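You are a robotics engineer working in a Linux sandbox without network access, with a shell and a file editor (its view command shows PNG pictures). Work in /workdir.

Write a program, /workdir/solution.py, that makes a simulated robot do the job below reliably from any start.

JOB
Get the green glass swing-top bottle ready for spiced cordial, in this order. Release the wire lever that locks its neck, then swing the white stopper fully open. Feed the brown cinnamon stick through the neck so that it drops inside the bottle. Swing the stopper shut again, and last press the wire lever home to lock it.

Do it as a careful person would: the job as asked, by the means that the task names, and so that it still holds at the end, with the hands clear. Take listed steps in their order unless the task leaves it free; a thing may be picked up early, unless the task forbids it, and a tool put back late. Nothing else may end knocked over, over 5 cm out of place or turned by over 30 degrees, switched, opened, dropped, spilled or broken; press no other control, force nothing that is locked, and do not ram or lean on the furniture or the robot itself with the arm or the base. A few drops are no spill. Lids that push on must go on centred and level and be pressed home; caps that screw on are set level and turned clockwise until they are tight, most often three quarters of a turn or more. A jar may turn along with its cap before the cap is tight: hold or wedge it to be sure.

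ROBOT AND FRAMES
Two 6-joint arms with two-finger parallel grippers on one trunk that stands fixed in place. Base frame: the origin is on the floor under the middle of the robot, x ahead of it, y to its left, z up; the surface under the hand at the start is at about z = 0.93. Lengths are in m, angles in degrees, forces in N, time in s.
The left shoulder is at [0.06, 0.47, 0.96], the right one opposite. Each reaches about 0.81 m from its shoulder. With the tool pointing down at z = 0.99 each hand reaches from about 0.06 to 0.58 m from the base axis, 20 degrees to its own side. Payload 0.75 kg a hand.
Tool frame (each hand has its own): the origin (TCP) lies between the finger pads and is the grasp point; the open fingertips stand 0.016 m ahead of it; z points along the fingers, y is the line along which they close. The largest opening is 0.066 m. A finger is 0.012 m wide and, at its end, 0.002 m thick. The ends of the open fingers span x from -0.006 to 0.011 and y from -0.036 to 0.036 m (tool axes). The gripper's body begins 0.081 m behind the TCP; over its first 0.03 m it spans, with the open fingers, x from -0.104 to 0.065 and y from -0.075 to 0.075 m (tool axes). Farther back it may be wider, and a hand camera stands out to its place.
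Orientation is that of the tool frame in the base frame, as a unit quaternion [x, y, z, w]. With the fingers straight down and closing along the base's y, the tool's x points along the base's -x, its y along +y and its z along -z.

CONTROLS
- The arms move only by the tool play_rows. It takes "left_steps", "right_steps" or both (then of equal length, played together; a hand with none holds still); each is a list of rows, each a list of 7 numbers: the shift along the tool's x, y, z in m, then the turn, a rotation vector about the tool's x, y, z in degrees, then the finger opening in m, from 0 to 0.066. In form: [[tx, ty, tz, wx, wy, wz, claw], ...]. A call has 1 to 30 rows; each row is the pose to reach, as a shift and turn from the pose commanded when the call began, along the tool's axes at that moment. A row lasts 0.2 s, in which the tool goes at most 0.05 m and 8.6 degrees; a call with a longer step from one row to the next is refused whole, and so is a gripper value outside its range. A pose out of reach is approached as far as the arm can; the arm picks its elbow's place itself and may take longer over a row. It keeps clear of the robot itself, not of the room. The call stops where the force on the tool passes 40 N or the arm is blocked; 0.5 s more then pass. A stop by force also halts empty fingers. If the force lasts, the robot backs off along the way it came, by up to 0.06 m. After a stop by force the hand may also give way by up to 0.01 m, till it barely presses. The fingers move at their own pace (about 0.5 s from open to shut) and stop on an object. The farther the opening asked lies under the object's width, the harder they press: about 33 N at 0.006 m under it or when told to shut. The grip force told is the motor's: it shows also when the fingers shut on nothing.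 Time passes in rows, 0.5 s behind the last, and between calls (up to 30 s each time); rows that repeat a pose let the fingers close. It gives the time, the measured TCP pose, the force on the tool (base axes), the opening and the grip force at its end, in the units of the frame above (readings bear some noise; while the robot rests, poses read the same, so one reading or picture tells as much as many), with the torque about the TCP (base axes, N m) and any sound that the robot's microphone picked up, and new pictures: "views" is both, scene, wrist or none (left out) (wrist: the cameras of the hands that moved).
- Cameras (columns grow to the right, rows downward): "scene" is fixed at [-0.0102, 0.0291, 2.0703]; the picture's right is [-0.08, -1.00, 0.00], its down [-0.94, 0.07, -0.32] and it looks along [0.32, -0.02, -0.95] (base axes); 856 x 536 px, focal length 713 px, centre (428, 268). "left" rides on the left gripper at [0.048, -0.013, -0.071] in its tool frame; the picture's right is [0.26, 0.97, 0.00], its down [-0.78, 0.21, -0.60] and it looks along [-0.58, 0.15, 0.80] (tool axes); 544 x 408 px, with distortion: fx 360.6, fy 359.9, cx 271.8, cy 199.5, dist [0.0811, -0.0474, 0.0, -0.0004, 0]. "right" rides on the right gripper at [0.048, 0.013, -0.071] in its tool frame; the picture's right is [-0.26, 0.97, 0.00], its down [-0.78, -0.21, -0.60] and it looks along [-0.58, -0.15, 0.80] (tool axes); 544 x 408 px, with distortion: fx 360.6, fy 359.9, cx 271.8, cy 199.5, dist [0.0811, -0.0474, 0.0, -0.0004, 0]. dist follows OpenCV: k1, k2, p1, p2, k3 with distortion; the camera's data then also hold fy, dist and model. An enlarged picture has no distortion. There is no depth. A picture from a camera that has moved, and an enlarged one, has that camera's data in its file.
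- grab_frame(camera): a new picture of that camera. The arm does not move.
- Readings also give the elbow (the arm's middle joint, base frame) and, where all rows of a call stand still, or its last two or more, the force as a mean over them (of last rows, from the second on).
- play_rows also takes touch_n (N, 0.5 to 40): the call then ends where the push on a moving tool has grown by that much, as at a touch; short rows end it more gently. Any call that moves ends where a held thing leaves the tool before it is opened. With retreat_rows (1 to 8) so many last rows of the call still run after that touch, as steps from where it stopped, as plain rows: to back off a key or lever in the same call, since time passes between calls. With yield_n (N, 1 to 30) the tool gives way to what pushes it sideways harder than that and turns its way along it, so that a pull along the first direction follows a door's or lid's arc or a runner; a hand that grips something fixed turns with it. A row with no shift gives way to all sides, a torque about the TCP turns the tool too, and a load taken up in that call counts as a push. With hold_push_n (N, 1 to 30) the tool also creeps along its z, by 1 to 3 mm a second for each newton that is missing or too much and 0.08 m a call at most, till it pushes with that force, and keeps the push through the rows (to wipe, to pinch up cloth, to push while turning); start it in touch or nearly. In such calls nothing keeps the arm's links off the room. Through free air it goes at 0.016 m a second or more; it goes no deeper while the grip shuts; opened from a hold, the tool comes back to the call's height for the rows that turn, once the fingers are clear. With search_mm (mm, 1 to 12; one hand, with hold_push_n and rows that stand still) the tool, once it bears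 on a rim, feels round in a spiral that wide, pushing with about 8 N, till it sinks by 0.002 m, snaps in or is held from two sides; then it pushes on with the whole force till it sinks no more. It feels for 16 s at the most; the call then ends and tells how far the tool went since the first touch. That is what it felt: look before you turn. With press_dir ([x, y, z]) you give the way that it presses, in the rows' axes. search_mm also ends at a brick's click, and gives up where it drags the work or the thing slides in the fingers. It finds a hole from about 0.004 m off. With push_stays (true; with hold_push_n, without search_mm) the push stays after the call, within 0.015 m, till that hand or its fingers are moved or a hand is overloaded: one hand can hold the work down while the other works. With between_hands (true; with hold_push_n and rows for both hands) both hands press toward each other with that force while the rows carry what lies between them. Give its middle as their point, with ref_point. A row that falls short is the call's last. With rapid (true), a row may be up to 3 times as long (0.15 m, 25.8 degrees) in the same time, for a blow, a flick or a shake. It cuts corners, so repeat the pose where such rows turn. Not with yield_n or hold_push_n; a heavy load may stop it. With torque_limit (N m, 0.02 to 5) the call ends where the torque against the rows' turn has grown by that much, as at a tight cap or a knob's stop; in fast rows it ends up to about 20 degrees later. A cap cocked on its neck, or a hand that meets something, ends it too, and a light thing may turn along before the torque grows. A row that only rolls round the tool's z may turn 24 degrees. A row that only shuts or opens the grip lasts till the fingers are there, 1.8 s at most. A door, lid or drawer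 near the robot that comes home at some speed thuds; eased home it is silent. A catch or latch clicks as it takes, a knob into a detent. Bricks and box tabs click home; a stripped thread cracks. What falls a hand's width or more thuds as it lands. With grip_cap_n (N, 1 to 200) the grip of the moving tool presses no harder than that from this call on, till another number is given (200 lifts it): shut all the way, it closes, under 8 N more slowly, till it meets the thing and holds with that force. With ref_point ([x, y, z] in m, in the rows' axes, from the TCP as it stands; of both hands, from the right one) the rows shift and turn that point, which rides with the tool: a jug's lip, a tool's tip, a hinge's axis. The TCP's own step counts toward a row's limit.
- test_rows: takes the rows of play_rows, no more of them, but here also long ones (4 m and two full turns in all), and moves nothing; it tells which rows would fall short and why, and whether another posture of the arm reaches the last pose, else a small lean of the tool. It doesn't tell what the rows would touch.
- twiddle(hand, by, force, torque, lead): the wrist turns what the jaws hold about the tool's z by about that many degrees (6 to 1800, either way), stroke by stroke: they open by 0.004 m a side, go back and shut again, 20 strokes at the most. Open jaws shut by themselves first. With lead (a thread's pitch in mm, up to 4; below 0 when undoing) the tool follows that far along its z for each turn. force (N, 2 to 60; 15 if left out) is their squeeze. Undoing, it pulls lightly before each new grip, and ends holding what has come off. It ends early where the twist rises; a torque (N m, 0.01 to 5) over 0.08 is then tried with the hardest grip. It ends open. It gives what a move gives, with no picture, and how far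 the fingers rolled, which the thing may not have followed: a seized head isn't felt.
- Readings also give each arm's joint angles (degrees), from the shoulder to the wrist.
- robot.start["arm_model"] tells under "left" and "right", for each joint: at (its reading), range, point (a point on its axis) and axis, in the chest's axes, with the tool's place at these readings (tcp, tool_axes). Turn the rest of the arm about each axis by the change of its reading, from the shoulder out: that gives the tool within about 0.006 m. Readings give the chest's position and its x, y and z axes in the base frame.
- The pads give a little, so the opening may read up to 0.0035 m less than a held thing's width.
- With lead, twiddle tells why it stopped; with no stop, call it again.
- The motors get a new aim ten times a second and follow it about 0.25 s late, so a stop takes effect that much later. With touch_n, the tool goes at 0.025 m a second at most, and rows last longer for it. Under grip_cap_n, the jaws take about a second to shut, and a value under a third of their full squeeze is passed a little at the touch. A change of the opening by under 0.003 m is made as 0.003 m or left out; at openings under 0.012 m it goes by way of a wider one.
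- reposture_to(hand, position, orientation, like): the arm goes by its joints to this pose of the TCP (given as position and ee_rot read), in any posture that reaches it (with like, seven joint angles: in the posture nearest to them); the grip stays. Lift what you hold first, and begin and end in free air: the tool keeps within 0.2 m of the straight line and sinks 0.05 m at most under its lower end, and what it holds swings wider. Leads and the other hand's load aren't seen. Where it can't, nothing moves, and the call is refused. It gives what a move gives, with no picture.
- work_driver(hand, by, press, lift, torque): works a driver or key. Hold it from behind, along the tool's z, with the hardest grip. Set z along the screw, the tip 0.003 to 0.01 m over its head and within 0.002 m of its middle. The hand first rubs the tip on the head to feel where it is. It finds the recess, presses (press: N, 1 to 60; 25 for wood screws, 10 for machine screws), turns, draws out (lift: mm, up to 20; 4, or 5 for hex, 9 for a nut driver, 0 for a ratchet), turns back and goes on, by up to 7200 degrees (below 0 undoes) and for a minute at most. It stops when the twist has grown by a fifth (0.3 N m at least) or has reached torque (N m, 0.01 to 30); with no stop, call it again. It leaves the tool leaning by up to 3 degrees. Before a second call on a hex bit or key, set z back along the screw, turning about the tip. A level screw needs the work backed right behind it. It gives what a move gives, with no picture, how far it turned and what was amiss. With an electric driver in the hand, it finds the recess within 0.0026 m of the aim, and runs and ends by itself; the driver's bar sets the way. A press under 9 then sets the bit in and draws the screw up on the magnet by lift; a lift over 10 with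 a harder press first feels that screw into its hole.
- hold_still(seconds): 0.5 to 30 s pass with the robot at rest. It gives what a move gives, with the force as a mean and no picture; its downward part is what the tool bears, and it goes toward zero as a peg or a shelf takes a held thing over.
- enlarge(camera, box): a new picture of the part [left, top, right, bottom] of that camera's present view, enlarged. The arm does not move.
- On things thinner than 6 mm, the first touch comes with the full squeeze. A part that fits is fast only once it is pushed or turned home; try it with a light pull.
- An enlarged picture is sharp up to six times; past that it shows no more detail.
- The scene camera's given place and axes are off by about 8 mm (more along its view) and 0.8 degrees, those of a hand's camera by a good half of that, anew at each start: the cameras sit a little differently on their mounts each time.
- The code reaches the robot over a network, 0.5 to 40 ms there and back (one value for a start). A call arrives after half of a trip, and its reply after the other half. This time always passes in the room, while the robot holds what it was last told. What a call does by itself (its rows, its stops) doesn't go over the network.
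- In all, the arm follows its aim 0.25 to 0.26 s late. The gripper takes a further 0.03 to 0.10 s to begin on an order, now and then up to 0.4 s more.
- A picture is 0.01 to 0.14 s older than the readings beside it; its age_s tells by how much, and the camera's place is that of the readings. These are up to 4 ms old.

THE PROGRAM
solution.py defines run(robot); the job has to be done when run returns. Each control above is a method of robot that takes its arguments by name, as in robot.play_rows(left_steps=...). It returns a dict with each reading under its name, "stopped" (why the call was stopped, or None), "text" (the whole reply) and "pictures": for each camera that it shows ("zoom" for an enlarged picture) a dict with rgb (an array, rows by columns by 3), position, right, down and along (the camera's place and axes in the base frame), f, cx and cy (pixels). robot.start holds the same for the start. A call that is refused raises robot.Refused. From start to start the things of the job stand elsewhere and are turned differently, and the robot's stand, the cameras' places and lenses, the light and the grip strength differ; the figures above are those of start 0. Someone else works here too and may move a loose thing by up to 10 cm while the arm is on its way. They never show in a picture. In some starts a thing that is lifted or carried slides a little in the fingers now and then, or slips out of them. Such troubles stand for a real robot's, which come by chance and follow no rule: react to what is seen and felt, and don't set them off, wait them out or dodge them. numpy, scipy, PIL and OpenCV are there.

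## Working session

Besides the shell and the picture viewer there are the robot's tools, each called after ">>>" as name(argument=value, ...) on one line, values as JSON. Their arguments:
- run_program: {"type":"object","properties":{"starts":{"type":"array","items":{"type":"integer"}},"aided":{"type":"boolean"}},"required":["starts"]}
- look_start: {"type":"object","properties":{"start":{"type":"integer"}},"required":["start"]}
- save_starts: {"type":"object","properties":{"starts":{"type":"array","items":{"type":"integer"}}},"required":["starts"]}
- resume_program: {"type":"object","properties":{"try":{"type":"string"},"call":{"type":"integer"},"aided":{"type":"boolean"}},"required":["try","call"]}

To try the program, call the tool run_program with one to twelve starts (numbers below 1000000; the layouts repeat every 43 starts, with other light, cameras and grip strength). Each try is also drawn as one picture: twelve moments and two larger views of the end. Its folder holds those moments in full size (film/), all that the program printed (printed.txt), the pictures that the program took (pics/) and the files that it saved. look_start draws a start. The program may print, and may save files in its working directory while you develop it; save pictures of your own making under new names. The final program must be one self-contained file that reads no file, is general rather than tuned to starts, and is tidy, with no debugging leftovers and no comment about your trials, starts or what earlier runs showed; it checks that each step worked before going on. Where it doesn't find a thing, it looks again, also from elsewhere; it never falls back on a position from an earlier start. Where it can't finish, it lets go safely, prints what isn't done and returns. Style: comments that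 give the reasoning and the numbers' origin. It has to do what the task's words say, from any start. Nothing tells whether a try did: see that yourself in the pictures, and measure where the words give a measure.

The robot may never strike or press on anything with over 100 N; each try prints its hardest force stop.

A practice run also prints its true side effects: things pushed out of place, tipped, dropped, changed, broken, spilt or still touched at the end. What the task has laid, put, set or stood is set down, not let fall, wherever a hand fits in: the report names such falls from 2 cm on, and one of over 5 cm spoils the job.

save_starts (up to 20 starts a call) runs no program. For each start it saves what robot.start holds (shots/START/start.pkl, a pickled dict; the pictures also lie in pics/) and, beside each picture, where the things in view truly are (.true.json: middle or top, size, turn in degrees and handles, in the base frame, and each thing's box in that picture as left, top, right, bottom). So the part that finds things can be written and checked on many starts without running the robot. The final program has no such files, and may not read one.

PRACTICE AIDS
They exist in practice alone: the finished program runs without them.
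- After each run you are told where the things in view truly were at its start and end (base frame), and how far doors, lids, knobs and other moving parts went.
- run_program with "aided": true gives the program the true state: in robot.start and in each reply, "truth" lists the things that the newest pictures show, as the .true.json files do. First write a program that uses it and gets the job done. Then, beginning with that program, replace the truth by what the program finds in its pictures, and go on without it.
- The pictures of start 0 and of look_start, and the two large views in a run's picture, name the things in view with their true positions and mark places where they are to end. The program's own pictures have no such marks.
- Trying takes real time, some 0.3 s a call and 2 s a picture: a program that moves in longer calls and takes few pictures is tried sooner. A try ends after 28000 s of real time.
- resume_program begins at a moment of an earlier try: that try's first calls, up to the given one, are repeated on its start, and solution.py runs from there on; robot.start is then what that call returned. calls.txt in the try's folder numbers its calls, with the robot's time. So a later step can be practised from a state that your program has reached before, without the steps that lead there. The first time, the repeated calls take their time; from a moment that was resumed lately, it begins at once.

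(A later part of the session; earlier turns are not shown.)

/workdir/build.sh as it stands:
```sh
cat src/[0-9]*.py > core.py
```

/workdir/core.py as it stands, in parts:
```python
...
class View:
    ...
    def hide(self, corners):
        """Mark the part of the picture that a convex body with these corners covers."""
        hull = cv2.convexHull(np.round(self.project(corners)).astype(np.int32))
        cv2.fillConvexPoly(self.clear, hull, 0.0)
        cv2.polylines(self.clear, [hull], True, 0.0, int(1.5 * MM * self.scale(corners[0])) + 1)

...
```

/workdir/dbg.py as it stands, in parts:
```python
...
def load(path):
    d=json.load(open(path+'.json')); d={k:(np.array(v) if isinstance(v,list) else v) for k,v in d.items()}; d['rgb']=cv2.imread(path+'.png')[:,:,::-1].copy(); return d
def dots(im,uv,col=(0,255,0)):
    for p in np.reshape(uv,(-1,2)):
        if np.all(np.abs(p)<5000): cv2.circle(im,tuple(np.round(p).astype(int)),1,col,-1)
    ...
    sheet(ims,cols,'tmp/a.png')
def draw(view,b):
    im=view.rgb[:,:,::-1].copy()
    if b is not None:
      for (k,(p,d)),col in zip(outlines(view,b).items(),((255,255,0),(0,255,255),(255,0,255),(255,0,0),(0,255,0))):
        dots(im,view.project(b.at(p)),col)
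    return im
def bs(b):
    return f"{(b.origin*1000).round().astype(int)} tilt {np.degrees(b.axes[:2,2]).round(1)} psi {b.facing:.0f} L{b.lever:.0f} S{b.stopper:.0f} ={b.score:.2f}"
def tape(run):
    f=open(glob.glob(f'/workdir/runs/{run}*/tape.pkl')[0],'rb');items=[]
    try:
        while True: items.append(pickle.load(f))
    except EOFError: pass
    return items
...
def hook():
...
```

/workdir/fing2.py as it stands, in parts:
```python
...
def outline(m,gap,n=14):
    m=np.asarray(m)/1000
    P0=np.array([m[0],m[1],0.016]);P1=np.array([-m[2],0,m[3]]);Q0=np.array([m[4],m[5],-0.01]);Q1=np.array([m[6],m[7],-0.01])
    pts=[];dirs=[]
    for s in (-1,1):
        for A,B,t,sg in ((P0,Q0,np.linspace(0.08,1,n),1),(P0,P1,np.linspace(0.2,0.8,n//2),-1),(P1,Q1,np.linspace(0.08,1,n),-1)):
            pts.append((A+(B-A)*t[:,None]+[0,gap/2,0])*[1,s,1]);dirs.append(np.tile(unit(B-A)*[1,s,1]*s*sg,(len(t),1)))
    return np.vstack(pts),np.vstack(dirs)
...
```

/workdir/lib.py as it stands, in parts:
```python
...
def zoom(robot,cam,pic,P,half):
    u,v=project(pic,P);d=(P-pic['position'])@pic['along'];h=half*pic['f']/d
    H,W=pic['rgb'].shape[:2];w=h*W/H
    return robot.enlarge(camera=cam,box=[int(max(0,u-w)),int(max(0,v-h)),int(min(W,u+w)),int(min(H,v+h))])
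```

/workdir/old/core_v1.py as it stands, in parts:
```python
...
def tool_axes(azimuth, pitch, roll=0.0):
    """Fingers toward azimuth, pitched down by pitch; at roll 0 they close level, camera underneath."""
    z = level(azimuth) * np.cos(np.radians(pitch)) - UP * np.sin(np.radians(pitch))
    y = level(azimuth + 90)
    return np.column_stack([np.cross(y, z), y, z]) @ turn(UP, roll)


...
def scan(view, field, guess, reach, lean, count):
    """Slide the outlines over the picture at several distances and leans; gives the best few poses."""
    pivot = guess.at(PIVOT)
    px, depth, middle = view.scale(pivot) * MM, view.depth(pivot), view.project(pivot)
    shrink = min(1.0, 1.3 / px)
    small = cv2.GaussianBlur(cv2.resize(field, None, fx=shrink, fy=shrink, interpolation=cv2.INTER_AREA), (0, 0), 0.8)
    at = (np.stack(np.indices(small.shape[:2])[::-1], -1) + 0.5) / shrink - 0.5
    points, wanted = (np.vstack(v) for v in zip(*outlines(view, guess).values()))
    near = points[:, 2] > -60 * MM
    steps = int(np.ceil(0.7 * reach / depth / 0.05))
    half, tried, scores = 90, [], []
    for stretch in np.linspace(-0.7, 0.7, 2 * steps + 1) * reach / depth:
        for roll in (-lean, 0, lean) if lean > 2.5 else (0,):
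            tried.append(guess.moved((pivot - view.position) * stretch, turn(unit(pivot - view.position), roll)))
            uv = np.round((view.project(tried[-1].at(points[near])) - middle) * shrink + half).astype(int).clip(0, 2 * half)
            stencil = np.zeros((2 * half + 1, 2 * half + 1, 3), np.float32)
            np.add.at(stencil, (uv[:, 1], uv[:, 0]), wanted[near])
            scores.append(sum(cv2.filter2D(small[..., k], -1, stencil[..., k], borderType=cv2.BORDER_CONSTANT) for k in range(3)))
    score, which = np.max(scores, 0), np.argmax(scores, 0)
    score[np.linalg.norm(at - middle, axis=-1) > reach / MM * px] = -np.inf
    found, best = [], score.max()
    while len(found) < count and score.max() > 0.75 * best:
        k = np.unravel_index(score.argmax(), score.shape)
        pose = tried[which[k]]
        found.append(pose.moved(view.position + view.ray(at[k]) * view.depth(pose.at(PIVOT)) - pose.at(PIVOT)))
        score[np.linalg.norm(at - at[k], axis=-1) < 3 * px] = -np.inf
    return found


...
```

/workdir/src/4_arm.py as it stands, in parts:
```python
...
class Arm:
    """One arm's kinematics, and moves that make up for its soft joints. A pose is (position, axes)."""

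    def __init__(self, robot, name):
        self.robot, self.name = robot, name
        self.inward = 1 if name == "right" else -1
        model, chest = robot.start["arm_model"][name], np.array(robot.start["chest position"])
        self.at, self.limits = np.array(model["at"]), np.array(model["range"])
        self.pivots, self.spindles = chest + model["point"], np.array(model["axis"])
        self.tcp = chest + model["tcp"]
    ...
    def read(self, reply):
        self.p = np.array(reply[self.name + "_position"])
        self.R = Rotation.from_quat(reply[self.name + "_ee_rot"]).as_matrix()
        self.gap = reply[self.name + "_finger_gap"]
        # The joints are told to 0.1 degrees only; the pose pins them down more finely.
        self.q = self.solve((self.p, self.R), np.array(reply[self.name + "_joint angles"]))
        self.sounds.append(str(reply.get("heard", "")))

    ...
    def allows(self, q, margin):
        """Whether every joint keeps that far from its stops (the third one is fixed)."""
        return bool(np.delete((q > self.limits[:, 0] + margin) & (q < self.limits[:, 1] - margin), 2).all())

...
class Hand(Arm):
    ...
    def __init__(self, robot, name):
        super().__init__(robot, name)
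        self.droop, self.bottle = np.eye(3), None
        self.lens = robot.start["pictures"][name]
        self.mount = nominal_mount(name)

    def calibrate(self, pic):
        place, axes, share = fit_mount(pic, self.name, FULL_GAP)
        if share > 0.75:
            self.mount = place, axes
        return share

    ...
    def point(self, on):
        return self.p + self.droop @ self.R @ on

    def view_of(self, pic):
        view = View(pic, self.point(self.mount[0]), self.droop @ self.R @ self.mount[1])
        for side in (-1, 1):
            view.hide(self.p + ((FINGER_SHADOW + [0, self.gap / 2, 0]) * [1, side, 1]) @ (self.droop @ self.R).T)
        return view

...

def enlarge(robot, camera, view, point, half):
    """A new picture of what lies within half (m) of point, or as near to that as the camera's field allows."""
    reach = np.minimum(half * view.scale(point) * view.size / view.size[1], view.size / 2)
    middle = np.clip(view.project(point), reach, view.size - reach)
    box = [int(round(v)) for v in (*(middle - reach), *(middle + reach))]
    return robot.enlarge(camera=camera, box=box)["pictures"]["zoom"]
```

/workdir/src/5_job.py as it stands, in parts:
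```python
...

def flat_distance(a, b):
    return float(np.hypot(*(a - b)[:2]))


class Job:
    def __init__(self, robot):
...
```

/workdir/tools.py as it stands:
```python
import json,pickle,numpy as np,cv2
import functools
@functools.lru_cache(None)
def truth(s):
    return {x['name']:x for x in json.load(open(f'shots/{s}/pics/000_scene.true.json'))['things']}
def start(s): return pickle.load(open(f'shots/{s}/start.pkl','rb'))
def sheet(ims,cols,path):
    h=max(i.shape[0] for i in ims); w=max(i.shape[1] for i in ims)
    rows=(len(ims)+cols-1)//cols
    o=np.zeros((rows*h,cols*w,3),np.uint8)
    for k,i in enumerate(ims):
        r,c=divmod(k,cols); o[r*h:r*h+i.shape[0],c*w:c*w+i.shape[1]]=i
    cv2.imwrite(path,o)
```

View /workdir/tmp/a.png

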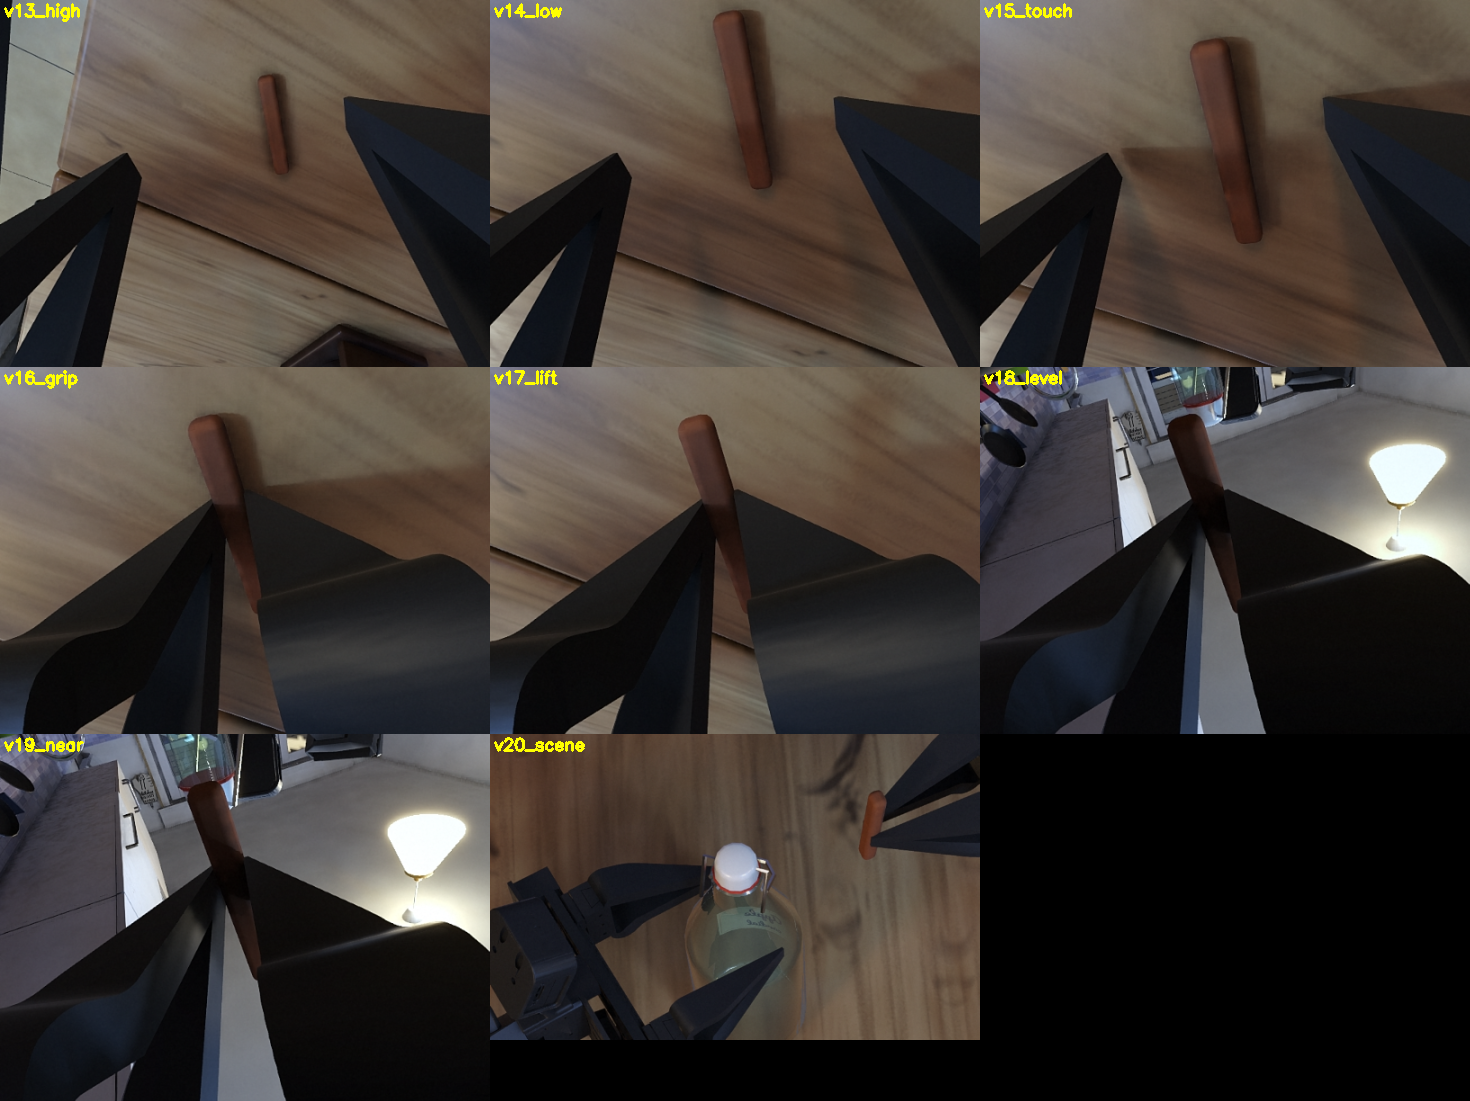

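```bash
cd /workdir
python3 - <<'E'
from dbg import *
ims=[]
for r,k in (('015',31),('015',32),('015',36)):
    import sys,core
    v,b,kw,T=pickle.load(open(glob.glob(f'runs/{r}*/look{k:02d}.pkl')[0],'rb'))
    ims.append(v.rgb[:,:,::-1])
f=sorted(glob.glob('runs/014*/pics/*zoom.png'));print(len(f))
for x in f[-2:]+f[-3:-2]: ims.append(cv2.imread(x)[:408,:544])
sheet([cv2.resize(i,None,fx=0.9,fy=0.9) for i in ims],3,'tmp/a.png')
E
```

```text
15
```

View /workdir/tmp/a.png

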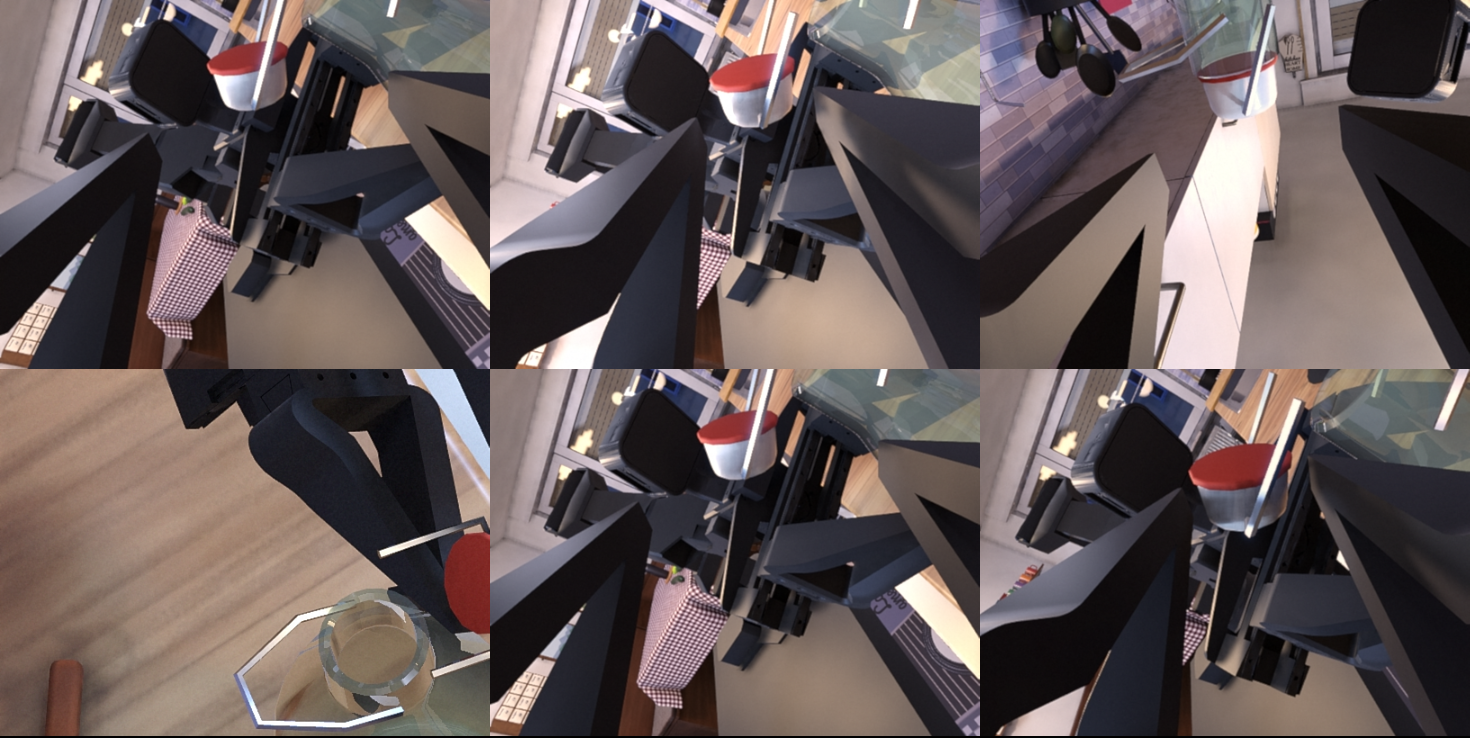

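```bash
cd /workdir; cat > src/1_base.py <<'E'
"""Unlock and open a swing-top bottle, drop a cinnamon stick into it, then shut and lock it again.

Neither arm reaches the bottle from above, so both work on it from the side. The left hand stands the
bottle where the right one can get at its lever, and steadies it. The right hand works the lever and the
stopper and brings the stick. In the end the bottle is put back as it stood.

The arms' readings are off by more than the job allows, so each fine move is aimed with that hand's own
camera, by fitting an outline model of the bottle or the stick to its picture.
"""

import cv2
import numpy as np
from scipy.ndimage import map_coordinates
from scipy.optimize import least_squares
from scipy.spatial.transform import Rotation

# Lengths are in metres and angles in degrees.
MM = 0.001
UP = np.array([0.0, 0.0, 1.0])
COUNTER_Z = 0.93
FULL_GAP = 0.066


class Trouble(Exception):
    """Something did not go as it should."""


# ---------------------------------------------------------------- geometry

def unit(v):
    v = np.asarray(v, float)
    return v / np.linalg.norm(v, axis=-1, keepdims=True)


def wrap(angle):
    return (angle + 180.0) % 360.0 - 180.0


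def turn(axis, angle):
    return Rotation.from_rotvec(np.multiply.outer(angle, np.asarray(axis, float)), degrees=True).as_matrix()


def heading(v):
    return float(np.degrees(np.arctan2(v[1], v[0])))


def rise(v):
    return float(np.degrees(np.arctan2(v[2], np.hypot(v[0], v[1]))))


def level(azimuth):
    return np.array([np.cos(np.radians(azimuth)), np.sin(np.radians(azimuth)), 0.0])


def flat_distance(a, b):
    return np.linalg.norm((a - b)[..., :2], axis=-1)


def onto(a, b):
    """The least turn that takes direction a to direction b."""
    return Rotation.align_vectors([b], [a])[0].as_matrix()


def tool_axes(azimuth, pitch, roll=0.0):
    """Fingers toward azimuth, pitched down by pitch; at roll 0 they close level, camera underneath."""
    z = level(azimuth) * np.cos(np.radians(pitch)) - UP * np.sin(np.radians(pitch))
    y = level(azimuth + 90)
    return np.column_stack([np.cross(y, z), y, z]) @ turn(UP, roll)


def circle(normal, count):
    """Unit vectors evenly spread round normal."""
    a = unit(np.cross(normal, [1.0, 0.0, 0.0] if abs(normal[2]) > 0.5 else UP))
    t = np.linspace(0, 2 * np.pi, count, endpoint=False)[:, None]
    return np.cos(t) * a + np.sin(t) * np.cross(normal, a)


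def along(corners, spacing):
    """Evenly spaced points on the line through these corners, and its direction at each."""
    length = np.r_[0, np.cumsum(np.linalg.norm(np.diff(corners, axis=0), axis=1))]
    t = np.arange(spacing / 2, length[-1], spacing)
    behind, points, ahead = (np.stack([np.interp(t + d, length, c) for c in np.transpose(corners)], 1)
                             for d in (-spacing / 2, 0, spacing / 2))
    return points, unit(ahead - behind)


# ---------------------------------------------------------------- pictures

def sample(image, uv):
    return map_coordinates(image, [uv[..., 1], uv[..., 0]], order=1, mode="nearest")


def look_up(image, uv):
    uv = uv.astype(np.float32)
    return cv2.remap(image, uv[..., 0], uv[..., 1], cv2.INTER_LINEAR, borderMode=cv2.BORDER_CONSTANT)


def blur(image, sigma):
    return cv2.GaussianBlur(np.asarray(image, np.float32), (0, 0), sigma)


def gradient(image):
    return cv2.Sobel(image, -1, 1, 0, scale=0.125), cv2.Sobel(image, -1, 0, 1, scale=0.125)


def redness(rgb):
    """About 0 for grey and green, 0.2 for the wood, 0.4 for cinnamon and 0.6 for the gasket, in any light."""
    return (rgb[..., 0] - np.maximum(rgb[..., 1], rgb[..., 2])) / (rgb[..., 0] + 15)


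def edges(rgb):
    """The edge's direction at each pixel as a doubled angle. Any clear edge has a length near 1,
    light on dark or dark on light, since glass and bright wire take their look from the room."""
    gx, gy = gradient(np.log(rgb + 20))
    xx, xy, yy = (gx * gx).sum(2), (gx * gy).sum(2), (gy * gy).sum(2)
    strength = np.sqrt(xx + yy)
    return np.stack([xx - yy, 2 * xy], -1) / ((strength + 1e-6) * (strength + 0.06))[..., None]


class View:
    """A picture with its camera, whose axes are right, down and along."""

    def __init__(self, pic, position=None, axes=None):
        self.rgb = pic["rgb"]
        self.position = np.asarray(pic["position"], float) if position is None else position
        self.axes = np.column_stack([pic["right"], pic["down"], pic["along"]]) if axes is None else axes
        self.f, self.centre = np.array([pic["f"], pic.get("fy", pic["f"])]), np.array([pic["cx"], pic["cy"]])
        self.dist = pic.get("dist")
        self.size = np.array(self.rgb.shape[1::-1])
        self.clear = np.ones(self.rgb.shape[:2], np.float32)

    def pixel(self, d):
        """Where a direction, in the camera's axes, falls in the picture."""
        xy = d[..., :2] / np.maximum(d[..., 2:], 1e-3)
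        if self.dist is not None:
            r2 = np.minimum((xy ** 2).sum(-1, keepdims=True), 1.5)
            xy = xy * (1 + r2 * (self.dist[0] + r2 * self.dist[1]))
        return self.centre + self.f * xy

    def project(self, points):
        return self.pixel((points - self.position) @ self.axes)

    def ray(self, uv):
        """The way from the camera to depth 1 at that pixel of an enlarged picture."""
        return self.axes @ np.r_[(uv - self.centre) / self.f, 1.0]

    def depth(self, point):
        return float((point - self.position) @ self.axes[:, 2])

    def scale(self, point):
        """Pixels a millimetre at that point."""
        return self.f[0] * MM / max(self.depth(point), 0.02)

    def at_height(self, point, z):
        """The place on the line of sight through point that is at height z."""
        sight = point - self.position
        return self.position + sight * (z - self.position[2]) / sight[2]

    def hide(self, corners):
        """Mark the part of the picture that a convex body with these corners covers."""
        hull = cv2.convexHull(np.round(self.project(corners)).astype(np.int32))
        cv2.fillConvexPoly(self.clear, hull, 0.0)
        cv2.polylines(self.clear, [hull], True, 0.0, int(2 * self.scale(corners[0])) + 1)

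    def shows(self, uv):
        return sample(self.clear, uv) * np.all((uv >= 3) & (uv <= self.size - 4), -1) > 0.5


def enlarge(robot, camera, view, point, half):
    """A new picture of what lies within half (m) of point, or as near to that as the camera's field allows."""
    reach = np.clip(half / MM * view.scale(point) / view.size[1], 1 / 16, 1 / 2) * view.size
    middle = np.clip(view.project(point), reach, view.size - reach)
    box = [int(round(v)) for v in (*(middle - reach), *(middle + reach))]
    return robot.enlarge(camera=camera, box=box)["pictures"]["zoom"]


# ---------------------------------------------------------------- hand cameras

# A finger as the hand's camera sees it (tool axes, y from its pad): the four corners of its outline near
# the tip, measured in the cameras' pictures, and the same edges drawn on to where they leave the picture.
FINGER_OUTLINE = np.array([[12.5, 13.6, -10.0], [7.9, 0.4, 16.0], [-2.2, 0.0, 15.1], [-11.4, 2.6, -10.0]]) * MM
FINGER_BODY = np.vstack([FINGER_OUTLINE, np.array([[18.7, 31.4, -45], [-24.2, 6.2, -45], [-24.2, 31.4, -45]]) * MM])
TIP = np.array([2.8, 0.0, 16.0]) * MM


def nominal_mount(side):
    """The camera's place and axes on the right (1) or left (-1) tool, from the robot's description."""
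    ahead = unit([-0.5765, -0.153 * side, 0.8025])
    down = unit(np.cross(ahead, [-0.2565 * side, 0.9665, 0.0]))
    return np.array([0.048, 0.0125 * side, -0.071]), np.column_stack([np.cross(down, ahead), down, ahead])


def fit_mount(pic, side):
    """Where the camera really sits (it is some 4 mm off), from the dark open fingers against the counter.

    Gives the mount and the share of the fingers' outline that agrees with it."""
    view = View(pic)
    place, axes = nominal_mount(side)
    fingers = [along(((FINGER_OUTLINE + [0, FULL_GAP / 2, 0]) * [1, s, 1])[::-s], 2 * MM) for s in (-1, 1)]
    points, runs = (np.vstack(v) for v in zip(*fingers))

    def pixels(x, pts=points):
        return view.pixel((pts - place - x[:3] * MM) @ axes @ turn(x[3:], 1))

    x = np.zeros(6)
    out = unit(pixels(x, points + runs * MM) - pixels(x))[:, ::-1] * [1, -1]
    # First every shift within 16 mm, for the greatest step from dark to light across the outline.
    steps = np.arange(-16.0, 16.1)
    shifts = np.stack(np.meshgrid(steps, steps, steps[::2]), -1).reshape(-1, 3) @ axes.T
    uv = view.pixel((points[::2] - place - shifts[:, None] * MM) @ axes)
    light = np.log(blur(view.rgb, 1.5).max(2) + 10)
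    step = sample(light, uv + 3 * out[::2]) - sample(light, uv - 3 * out[::2])
    x[:3] = shifts[np.clip(step, -0.5, 0.5).mean(1).argmax()]
    # Then shift and turn (the mount's turn is off by about half a degree) onto the nearest edges.
    light = blur(view.rgb, 0.8).max(2)
    for reach in (7, 4, 2.5):
        line = pixels(x)[:, None] + out[:, None] * np.arange(-reach, reach + 0.01, 0.25)[:, None]
        step = sample(light, line + out[:, None]) - sample(light, line - out[:, None])
        edge, weight = line[np.arange(len(line)), step.argmax(1)], np.clip(step.max(1) / 15, 0, 1)
        fit = least_squares(lambda x: np.r_[weight * ((pixels(x) - edge) * out).sum(1), x[3:] / 0.5],
                            x, loss="soft_l1", f_scale=0.7)
        x = fit.x
    return (place + x[:3] * MM, axes @ turn(x[3:], 1)), np.mean((np.abs(fit.fun[:-3]) < 1.2) & (weight > 0.5))


E
cat > src/2_bottle.py <<'E'
# ---------------------------------------------------------------- models

# The bottle, measured in enlarged pictures from several sides. Its origin is the middle of the seated
# gasket; x points to the lever's side and z up. Profiles are (radius, height).
MOUTH_Z = COUNTER_Z + 0.2065
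GLASS_PROFILE = np.array([[14.0, -2.0], [13.2, -24.0], [33.6, -89.2], [33.6, -150.0]]) * MM
CAP_PROFILE = np.array([[11.9, 0.8], [11.1, 11.2], [10.3, 12.8], [8.4, 14.2], [3.0, 15.4]]) * MM
GASKET_RADIUS, GASKET_HALF, WIRE_HALF = 12.2 * MM, 0.7 * MM, 0.8 * MM
LEVER_WIRE = np.array([[1.0, 15.9, -17.3], [14.4, 15.1, -26.5], [27.0, 6.7, -40.9],
                       [27.0, -6.7, -40.9], [14.4, -15.1, -26.5], [1.0, -15.9, -17.3]]) * MM
BAIL_WIRE = np.array([[-12.0, 17.2, -17.2], [0.0, 16.8, 9.7], [0.0, -16.8, 9.7], [-12.0, -17.2, -17.2]]) * MM
LEVER_HINGE, STOPPER_HINGE = np.array([0.0, 0.0, -17.0]) * MM, np.array([-17.0, 0.0, -2.5]) * MM
HINGE_AXIS = np.array([0.0, -1.0, 0.0])
LEVER_OPEN, STOPPER_OPEN = 60.0, 130.0
# The stick is a bar with rounded edges; x runs along it and z is up as it lies.
STICK_HALF, STICK_ROUNDING = np.array([35.0, 5.0, 4.0]) * MM, 2.4 * MM


def swung(points, hinge, angle):
    """Points of the lever or the stopper (bottle's axes) once it has opened by angle."""
    return (np.asarray(points) - hinge) @ turn(HINGE_AXIS, angle).T + hinge


def silhouette(points, eye, spacing):
    """The outline of a convex body's points as seen from eye, clockwise in the picture."""
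    flat = unit(points - eye) @ circle(unit(points.mean(0) - eye), 4)[:2].T
    hull = points[cv2.convexHull(flat.astype(np.float32), returnPoints=False)[:, 0]]
    return along(np.vstack([hull, hull[:1]]), spacing)


class Thing:
    """A pose, the angles of its hinges, and how well it fitted a picture (0 to 1).

    A kind of thing gives features(view), an image of several channels, and outlines(view): for each of
    its parts the points that should show, the features wanted there, and the hinge they ride on."""

    hinges = ()

    def __init__(self, origin, axes, angles=(0.0, 0.0)):
        self.origin, self.axes, self.angles = origin, axes, np.array(angles[:len(self.hinges)], float)
        self.score = 0.0

    @property
    def facing(self):
        return heading(self.axes[:, 0])

    def at(self, point):
        return self.origin + np.asarray(point) @ self.axes.T

    def moved(self, shift=0.0, spin=np.eye(3), about=None):
        about = self.origin if about is None else about
        return type(self)(about + spin @ (self.origin - about) + shift, spin @ self.axes, self.angles)

    def in_picture(self, view, points, runs):
        """The points that show; at each the edge to expect, the way inward, and how much of it shows."""
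        uv = view.project(self.at(points))
        keep = view.shows(uv)
        run = (view.project(self.at(points + runs * MM)) - uv)[keep] / view.scale(self.origin)
        length = np.linalg.norm(run, axis=1, keepdims=True) + 1e-6
        x, y = (run / length).T
        return points[keep], np.stack([y * y - x * x, -2 * x * y], 1), np.stack([-y, x], 1), np.minimum(length, 1)


class Stick(Thing):
    corners = np.stack(np.meshgrid(*[[-1, 1]] * 3), -1).reshape(-1, 3) * (STICK_HALF - STICK_ROUNDING)

    def features(self, view):
        """Edges, and the way in which the picture gets redder (shadows have edges too, but no colour)."""
        slope = np.stack(gradient(blur(redness(blur(view.rgb, 0.7)), 0.4 * view.scale(self.origin) + 0.5)), -1)
        slope /= np.linalg.norm(slope, axis=-1, keepdims=True) + 0.02 / view.scale(self.origin)
        return np.dstack([edges(blur(view.rgb, 0.7)), slope]) * view.clear[..., None]

    def outlines(self, view):
        eye = (view.position - self.origin) @ self.axes
        skin = np.vstack([c + STICK_ROUNDING * circle(unit(c - eye), 16) for c in self.corners])
        points, edge, inward, share = self.in_picture(view, *silhouette(skin, eye, MM))
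        return [(points, np.hstack([edge, inward]) * share, None)]


class Bottle(Thing):
    hinges = (LEVER_HINGE, STOPPER_HINGE)

    @property
    def lever(self):
        return self.angles[0]

    @property
    def stopper(self):
        return self.angles[1]

    def features(self, view):
        """Edges, and what is redder than its surroundings."""
        rgb = blur(view.rgb, 0.7)
        red = np.clip((redness(rgb) - 0.15) / 0.3, 0, 1)
        return np.dstack([edges(rgb), red - blur(red, 3 * view.scale(self.origin))]) * view.clear[..., None]

    def outlines(self, view):
        eye = (view.position - self.origin) @ self.axes
        eye_on_cap = swung(eye, STOPPER_HINGE, -self.stopper)
        parts = []

        def add(points, runs, hinge, edge_weight, red_weight=0.0):
            points, edge, _, share = self.in_picture(view, points, runs)
            parts.append((points, np.hstack([edge * edge_weight * share, red_weight * share]), hinge))

        for (points, runs), hinge in ((glass_outline(eye, self.stopper > 60), None),
                                      (wire_outline(swung(LEVER_WIRE, LEVER_HINGE, self.lever), eye), 0),
                                      (wire_outline(swung(BAIL_WIRE, STOPPER_HINGE, self.stopper), eye), 1)):
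            free = ~behind_cap(swung(points, STOPPER_HINGE, -self.stopper), eye_on_cap)
            add(points[free], runs[free], hinge, 1.0)
        # The white cap and the red of its gasket are the surest marks, so they weigh more.
        for (points, runs), weights in zip(stopper_outlines(eye_on_cap), ((1.5, 0.0), (1.0, 0.0), (0.0, 1.5))):
            add(swung(points, STOPPER_HINGE, self.stopper), swung(runs, 0, self.stopper), 1, *weights)
        return [part for part in parts if len(part[0])]


def behind_cap(points, eye):
    """Which points the cap hides from eye (the cap's axes)."""
    path = points[:, None] + unit(eye - points)[:, None] * np.arange(0, 70, 2)[:, None] * MM
    inside = flat_distance(path, 0) < CAP_PROFILE[0, 0]
    return (inside & (path[..., 2] > -MM) & (path[..., 2] < CAP_PROFILE[-2, 1])).any(1)


def stopper_outlines(eye):
    """From eye (the cap's axes): the cap's silhouette above the gasket, the gasket's rims, and its red band."""
    out = circle(UP, 56)
    points, runs = silhouette(np.vstack([out * r + UP * z for r, z in CAP_PROFILE]), eye, 1.2 * MM)
    on_gasket = points + (eye - points) * (points[:, 2] / (points[:, 2] - eye[2]))[:, None]
    keep = (points[:, 2] > 2 * MM) & ((eye[2] > 0) | (flat_distance(on_gasket, 0) > GASKET_RADIUS + 0.5 * MM))
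    rim, round_rim = out * GASKET_RADIUS, np.cross(UP, out)
    lower, upper, near = rim - UP * GASKET_HALF, rim + UP * GASKET_HALF, ((eye - rim) * out).sum(1) > 0
    low, high = near | (eye[2] < 0), near | (~behind_cap(upper, eye) & (eye[2] > 0))
    red = np.where(near[:, None], rim, upper) - out * 0.3 * MM
    return ((points[keep], runs[keep]),
            (np.vstack([lower[low], upper[high]]), np.vstack([round_rim[low], round_rim[high]])),
            (red[high], round_rim[high]))


def glass_outline(eye, is_open):
    """The sides of neck, shoulder and body that have a silhouette from eye, and the lip of the open mouth."""
    out = circle(UP, 44 * is_open)
    lines = [(out * GLASS_PROFILE[0, 0] + UP * GLASS_PROFILE[0, 1], np.cross(UP, out))]
    for (r0, z0), (r1, z1) in zip(GLASS_PROFILE, GLASS_PROFILE[1:]):
        cosine = (r0 + (r1 - r0) * (eye[2] - z0) / (z1 - z0)) / flat_distance(eye, 0)
        for side in (-1, 1) if abs(cosine) < 0.9 else ():
            out = level(heading(eye) + side * np.degrees(np.arccos(cosine)))
            lines.append(along([out * r0 + UP * z0, out * r1 + UP * z1], 2 * MM))
    return tuple(np.vstack(v) for v in zip(*lines))


def wire_outline(corners, eye):
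    """Both edges of a wire, where it is not seen end on."""
    points, runs = along(corners, 2 * MM)
    side = np.cross(runs, unit(points - eye))
    keep = np.linalg.norm(side, axis=1) > 0.3
    side = unit(side[keep]) * WIRE_HALF
    return np.vstack([points[keep] + side, points[keep] - side]), np.vstack([runs[keep]] * 2)


# ---------------------------------------------------------------- fitting

# Under this much outline (about so many millimetres) a fit means little, and its score is marked down.
LEAST_OUTLINE = 120.0


def scores(view, field, thing, parts, origins, axes, swings):
    """How well the thing's outlines lie on the picture in each of many nearby poses."""
    total = np.zeros(len(origins))
    for points, wanted, hinge in parts:
        pivot = np.zeros(3) if hinge is None else thing.hinges[hinge]
        spin = axes if hinge is None else axes @ turn(HINGE_AXIS, swings[:, hinge])
        uv = view.project((origins + axes @ pivot)[:, None] + (points - pivot) @ spin.transpose(0, 2, 1))
        total += look_up(field, uv).reshape(len(origins), -1) @ wanted.ravel() if len(points) else 0.0
    return total


def refine(view, field, first, shifts, turns, swings=()):
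    """Cross-entropy search for the best pose, on less and less blurred features.

    How far it may be from the first: shifts (three vectors), turns about its own axes, swings of its hinges."""
    rng, count = np.random.default_rng(0), 6 + len(swings)
    mean, cover, thing = np.zeros(count), np.eye(count), first

    def poses(x):
        axes = first.axes @ Rotation.from_rotvec(x[:, 3:6] * turns, degrees=True).as_matrix()
        return first.origin + x[:, :3] @ shifts, axes, first.angles + x[:, 6:] * swings

    for width, rounds in ((0.8, 5), (0.4, 5), (0.2, 7)):
        blurred, parts = blur(field, max(width * view.scale(first.origin), 0.6)), thing.outlines(view)
        for _ in range(rounds):
            x = mean + rng.standard_normal((300, count)) @ np.linalg.cholesky(cover + 0.02 ** 2 * np.eye(count)).T
            origins, axes, angles = poses(x)
            score = scores(view, blurred, thing, parts, origins, axes, angles - thing.angles) - 0.5 * (x ** 2).sum(1)
            best = x[np.argsort(-score)[:30]]
            cover = 0.35 * cover + 0.65 * (best - mean).T @ (best - mean) / len(best)
            mean = best.mean(0)
        thing = type(first)(*(v[0] for v in poses(mean[None])))
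    thing.score = rate(view, blurred, thing)
    return thing


def rate(view, field, thing):
    parts = thing.outlines(view)
    most = sum(np.linalg.norm(wanted[:, :2], axis=1).sum() + np.linalg.norm(wanted[:, 2:], axis=1).sum() for _, wanted, _ in parts)
    return scores(view, field, thing, parts, thing.origin[None], thing.axes[None], np.zeros((1, 2)))[0] / max(most, LEAST_OUTLINE)


def sight_shifts(view, point, across, deep):
    """Two shifts across the line of sight and one along it."""
    sight = unit(point - view.position)
    return np.vstack([circle(sight, 4)[:2] * across, sight * deep])


def scan(view, field, guess, reach, lean):
    """Slide the outlines over the picture at several distances and leans; gives the best few poses."""
    px, middle, sight = view.scale(guess.origin), view.project(guess.origin), guess.origin - view.position
    shrink, half = min(1.0, 1.3 / px), 90
    small = blur(cv2.resize(field, None, fx=shrink, fy=shrink, interpolation=cv2.INTER_AREA), 0.8)
    at = (np.stack(np.indices(small.shape[:2])[::-1], -1) + 0.5) / shrink - 0.5
    parts = guess.outlines(view)
    if not parts:
        return []
    points, wanted = (np.vstack([part[k] for part in parts]) for k in (0, 1))
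    near = np.linalg.norm(points, axis=1) < 65 * MM
    # Distances go in steps of 5 %, which move the farthest wire by about its own width.
    most = min(0.7 * reach / view.depth(guess.origin), 0.35)
    tried, maps = [], []
    for stretch in np.linspace(-most, most, 2 * int(most / 0.05 + 0.8) + 1) if most > 0.03 else (0.0,):
        for roll in (-lean, 0, lean) if lean > 2.5 else (0,):
            tried.append(guess.moved(sight * stretch, turn(unit(sight), roll)))
            uv = np.round((view.project(tried[-1].at(points[near])) - middle) * shrink + half).astype(int).clip(0, 2 * half)
            stencil = np.zeros((2 * half + 1, 2 * half + 1, field.shape[2]), np.float32)
            np.add.at(stencil, (uv[:, 1], uv[:, 0]), wanted[near])
            maps.append(sum(cv2.filter2D(small[..., k], -1, stencil[..., k], borderType=cv2.BORDER_CONSTANT)
                            for k in range(field.shape[2])))
    score = np.where(np.linalg.norm(at - middle, axis=-1) < reach / MM * px, np.max(maps, 0), -np.inf)
    found, best = [], score.max()
    while len(found) < 3 and score.max() > max(0.75 * best, 0):
        k = np.unravel_index(score.argmax(), score.shape)
        pose = tried[np.argmax([m[k] for m in maps])]
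        found.append(pose.moved(view.position + view.ray(at[k]) * view.depth(pose.origin) - pose.origin))
        score[np.linalg.norm(at - at[k], axis=-1) < 3 * px] = -np.inf
    return found


def best_fit(fits, guess):
    return max(fits, key=lambda thing: thing.score, default=guess.moved())


def fit_bottle(view, guess, reach, lean, swings, any_facing=False):
    """The best pose within reach (m) of the guess; with any_facing, however the bottle is turned."""
    field = guess.features(view)
    spread = sight_shifts(view, guess.origin, 1.2 * MM, min(0.4 * reach, 5 * MM)), (lean, lean, 3.0), swings
    fits = [refine(view, field, pose, *spread) for pose in scan(view, field, guess, reach, lean)]
    if any_facing and fits:
        # All but the wires is round, so the place is right even where the facing is not.
        bottle, blurred = best_fit(fits, guess), blur(field, 0.8 * view.scale(guess.origin))
        turned = [bottle.moved(spin=turn(bottle.axes[:, 2], angle)) for angle in range(0, 360, 5)]
        score = np.array([rate(view, blurred, pose) for pose in turned])
        score[(score < np.roll(score, 1)) | (score < np.roll(score, -1))] = -np.inf
        fits += [refine(view, field, turned[k], *spread) for k in np.argsort(-score)[:4]]
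    return best_fit(fits, guess)


def fit_stick(view, guess, reach):
    """The best pose of the lying stick within reach (m) of the guess."""
    field = guess.features(view)
    spread = sight_shifts(view, guess.origin, 1.5 * MM, 6 * MM), (3.0, 2.0, 4.0)
    return best_fit([refine(view, field, pose, *spread) for pose in scan(view, field, guess, reach, 5.0)], guess)


E
cat > src/3_search.py <<'E'
# ---------------------------------------------------------------- searching the counter

# The counter as far as the hands get over it, as a grid, and the offsets within a patch of that grid.
PLAN_STEP = 2 * MM
PLAN = np.stack(np.meshgrid(np.arange(0.22, 0.80, PLAN_STEP), np.arange(-0.55, 0.42, PLAN_STEP), indexing="ij"), -1)
OFFSETS = (np.stack(np.indices((51, 51)), -1) - 25) * PLAN_STEP


def plan_view(view, z):
    """The picture laid flat on the level z, and where that level shows in it at all."""
    points = np.dstack([PLAN, np.full(PLAN.shape[:2], z)])
    uv = view.project(points)
    return look_up(blur(view.rgb, 0.6), uv), view.shows(uv) & ((points - view.position) @ view.axes[:, 2] > 0.03)


def patch_mean(image, mask):
    return cv2.filter2D(image, -1, (mask / mask.sum()).astype(np.float32), borderType=cv2.BORDER_REPLICATE)


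def peaks(score, count):
    """The grid's best places that have any merit, 3 cm apart at least."""
    score, found = score.copy(), []
    while len(found) < count and score.max() > 0:
        found.append(np.unravel_index(score.argmax(), score.shape))
        score[flat_distance(PLAN, PLAN[found[-1]]) < 0.03] = -np.inf
    return found


def bottle_candidates(view):
    """Places where an even white spot of the cap's size is lighter than what lies round it."""
    rgb, seen = plan_view(view, MOUTH_Z + 10 * MM)
    white = np.log(rgb.min(2) + 20)
    radius, angle = flat_distance(OFFSETS, 0), np.arctan2(OFFSETS[..., 1], OFFSETS[..., 0])
    sectors = [np.cos(angle - a) > 0.75 for a in np.arange(6) * np.pi / 3]
    inner = np.sort([patch_mean(white, s & (radius < 9 * MM)) for s in sectors], 0)
    outer = np.sort([patch_mean(white, s & (radius > 15 * MM) & (radius < 21 * MM)) for s in sectors], 0)
    # The hands, the floor and the clutter have white spots too, but not with bare wood all round them.
    wood = patch_mean(np.clip(redness(rgb) / 0.08, 0, 1), (radius > 35 * MM) & (radius < 50 * MM))
    score = (inner[0] - outer[3:].mean(0)) * (0.2 + wood)
    return [Bottle(np.r_[PLAN[k], MOUTH_Z], np.eye(3)) for k in peaks(np.where(seen, score, 0), 6)]


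def stick_candidates(view):
    """Places and headings where a bar of the stick's size is redder than both its sides and its ends."""
    rgb, seen = plan_view(view, COUNTER_Z + STICK_HALF[2])
    red, headings, maps = redness(rgb), np.arange(0, 180, 7.5), []
    for azimuth in headings:
        u, v = OFFSETS @ level(azimuth)[:2] / MM, OFFSETS @ level(azimuth + 90)[:2] / MM
        bar = np.min([patch_mean(red, (abs(v) < 3.5) & (abs(u - mid) < 11)) for mid in (-21, 0, 21)], 0)
        sides = np.sort([patch_mean(red, (abs(v - mid) < 2.5) & (abs(u) < 33)) for mid in (-12, 12)], 0)
        ends = np.max([patch_mean(red, (abs(v) < 4) & (abs(u - mid) < 3)) for mid in (-44, 44)], 0)
        # Both sides are the same wood, unlike those of a reddish edge in the clutter.
        maps.append((bar - np.maximum(sides[1], (sides[1] + ends) / 2)) * np.clip(sides[0] / 0.1, 0.3, 1))
    best = headings[np.argmax(maps, 0)]
    return [Stick(np.r_[PLAN[k], COUNTER_Z + STICK_HALF[2]], turn(UP, best[k]))
            for k in peaks(np.where(seen, np.max(maps, 0), 0), 4)]


E
python3 - <<'E'
s=open('src/4_arm.py').read()
s=s[:s.index('def enlarge(')]
s=s.replace("self.mount = nominal_mount(name)","self.mount = nominal_mount(self.inward)").replace("FINGER_SHADOW","FINGER_BODY")
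s=s.replace('''        place, axes, share = fit_mount(pic, self.name, FULL_GAP)
        if share > 0.75:
            self.mount = place, axes
''','''        mount, share = fit_mount(pic, self.inward)
        if share > 0.75:
            self.mount = mount
''')
open('src/4_arm.py','w').write(s)
s=open('src/5_job.py').read()
s=s.replace('''def flat_distance(a, b):
    return float(np.hypot(*(a - b)[:2]))


''','')
open('src/5_job.py','w').write(s)
E
sh build.sh; cat > t2.py <<'E'
from dbg import *
import time,importlib.util
sp=importlib.util.spec_from_file_location('v1','old/core_v1.py');v1=importlib.util.module_from_spec(sp);sp.loader.exec_module(v1)
rb=[];rk=[];E=[];t0=time.time()
for s in range(60):
    S=start(s);v=View(S['pictures']['scene']);T=truth(s)
    b=np.array(T['apple bottle']['centre']);k=np.array(T['cinnamon stick']['centre'])
    C=bottle_candidates(v);K=stick_candidates(v)
    rb.append(next((i for i,c in enumerate(C) if flat_distance(c.origin,b)<0.04),9));rk.append(next((i for i,c in enumerate(K) if flat_distance(c.origin,k)<0.05),9))
    if len(sys.argv)>1:
      for n,side in (('left',-1),('right',1)):
        (p,A),sh=fit_mount(S['pictures'][n],side);p1,A1,sh1=v1.fit_mount(S['pictures'][n],n,0.066);E.append([sh,sh1,*np.abs(p-p1)*1000])
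print(''.join(map(str,rb)));print(''.join(map(str,rk)),(time.time()-t0)/60)
if E: E=np.array(E);print(E.min(0),E.mean(0),E.max(0))
E
python3 t2.py m
```

```text
000000000000000000000001000000000000000000000010000000000000
001000000000000000001000000000000000000000000000000000000000 1.8850532690684
[0.803  0.8429 0.0055 0.0004 0.0024] [0.9414 0.9635 0.1257 0.1096 0.0635] [0.9848 1.     0.3913 0.7094 0.3484]
```

```bash
cd /workdir; python3 - <<'E'
s=open('dbg.py').read()
a=s.index('def draw(');b=s.index('def tape(')
s=s[:a]+'''def draw(view,b):
    im=view.rgb[:,:,::-1].copy()
    if b is not None:
      for (p,w,h),col in zip(b.outlines(view),((255,255,0),(0,255,255),(255,0,255),(255,0,0),(0,255,0))):
        dots(im,view.project(b.at(p)),col)
    return im
def bs(b):
    return f"{(b.origin*1000).round().astype(int)} tilt {np.degrees(b.axes[:2,2]).round(1)} psi {b.facing:.0f}"+(f" L{b.lever:.0f} S{b.stopper:.0f}" if b.hinges else '')+f" ={b.score:.2f}"
'''+s[b:]
open('dbg.py','w').write(s)
E
cat > t1.py <<'E'
from dbg import *
import time
ims=[]
for s in (1,4,17,39,9,14,23,36):
    v=View(load(f'runs/007_start{s}/pics/001_zoom'));t=truth(s)['apple bottle'];c0=np.array([*t['centre'][:2],MOUTH_Z]);t0=time.time()
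    b=fit_bottle(v,Bottle(c0,np.eye(3)),0.035,0.5,(0.5,0.5),True)
    print(s,((v.at_height(b.origin,MOUTH_Z)-c0)*1000).round(),bs(b),wrap(t['yaw']-90),round(time.time()-t0,2),v.scale(c0))
    w=fit_bottle(v,Bottle(c0+[0.03,0.06,0],np.eye(3)),0.015,0.5,(0.5,0.5),True);print('   off',w.score)
    im=draw(v,b);u=v.project(b.origin).astype(int);ims.append(im[max(0,u[1]-150):u[1]+150,max(0,u[0]-170):u[0]+170])
for k in (13,14,15):
    v0,p,R,gap,mount,T=pickle.load(open(f'runs/017_start0/look{k}.pkl','rb'))
    t=T['cinnamon stick'];t0=time.time();C=stick_candidates(v0);f=fit_stick(v0,C[0],0.01);print(k,bs(C[0]),bs(f),t['centre'],t['yaw']+90,time.time()-t0,[round(fit_stick(v0,c,0.01).score,2) for c in C[1:]])
    ims.append(draw(v0,f)[:300,150:490])
sheet(ims,4,'tmp/a.png')
E
python3 t1.py
```

```text
1 [-17.  23.   0.] [ 439   26 1142] tilt [ 0.5 -1. ] psi -94 L-0 S0 =0.65 -94.0 0.76 4.494823946508047
   off 0.04534881799570627
4 [-7. -0.  0.] [ 434   74 1137] tilt [-0.7  0.1] psi 63 L0 S-0 =0.55 64.0 0.79 4.489912133814098
   off 0.03303867495688365
17 [11. -7.  0.] [ 636  120 1138] tilt [-0.7  0.7] psi 19 L-0 S0 =0.52 18.0 0.82 4.504290781543481
   off 0.047366543084296865
39 [-3.  6.  0.] [ 583  -52 1138] tilt [-0.6 -0.2] psi -7 L0 S-0 =0.55 -7.0 0.75 4.525652667812437
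   off 0.05038644876192069
9 [6. 3. 0.] [ 497   73 1149] tilt [-0.5 -0.5] psi 116 L0 S-0 =0.57 117.0 0.74 4.527649575639068
   off 0.059619494182894806
14 [15.  9.  0.] [ 554   54 1147] tilt [-0.8 -0.9] psi -26 L0 S-0 =0.55 -26.0 0.8 4.525015070660239
   off 0.039125121485965725
23 [6. 5. 0.] [ 378   26 1136] tilt [0.  0.8] psi -9 L0 S0 =0.60 -10.0 0.76 4.489048669694895
   off 0.07229095215891825
36 [-2.  2.  0.] [ 537  -46 1154] tilt [-0.8  0. ] psi 24 L0 S-0 =0.59 23.0 0.69 4.5208258476854315
   off 0.188409608563535
13 [ 428 -214  934] tilt [0. 0.] psi 128 =0.00 [ 429 -217  932] tilt [0.3 2.8] psi 126 =0.59 [0.425, -0.225, 0.934] 130.0 1.869511604309082 [np.float64(0.41), np.float64(0.28), np.float64(0.15)]
14 [ 426 -214  934] tilt [0. 0.] psi 128 =0.00 [ 426 -217  936] tilt [-0.3 -0.7] psi 126 =0.69 [0.425, -0.225, 0.934] 130.0 1.7897484302520752 [np.float64(0.44), np.float64(0.4), np.float64(0.16)]
15 [ 426 -216  934] tilt [0. 0.] psi 128 =0.00 [ 425 -218  935] tilt [-1.9  0.1] psi 127 =0.69 [0.425, -0.225, 0.934] 130.0 1.8510894775390625 [np.float64(0.11), np.float64(0.04), np.float64(0.13)]
```

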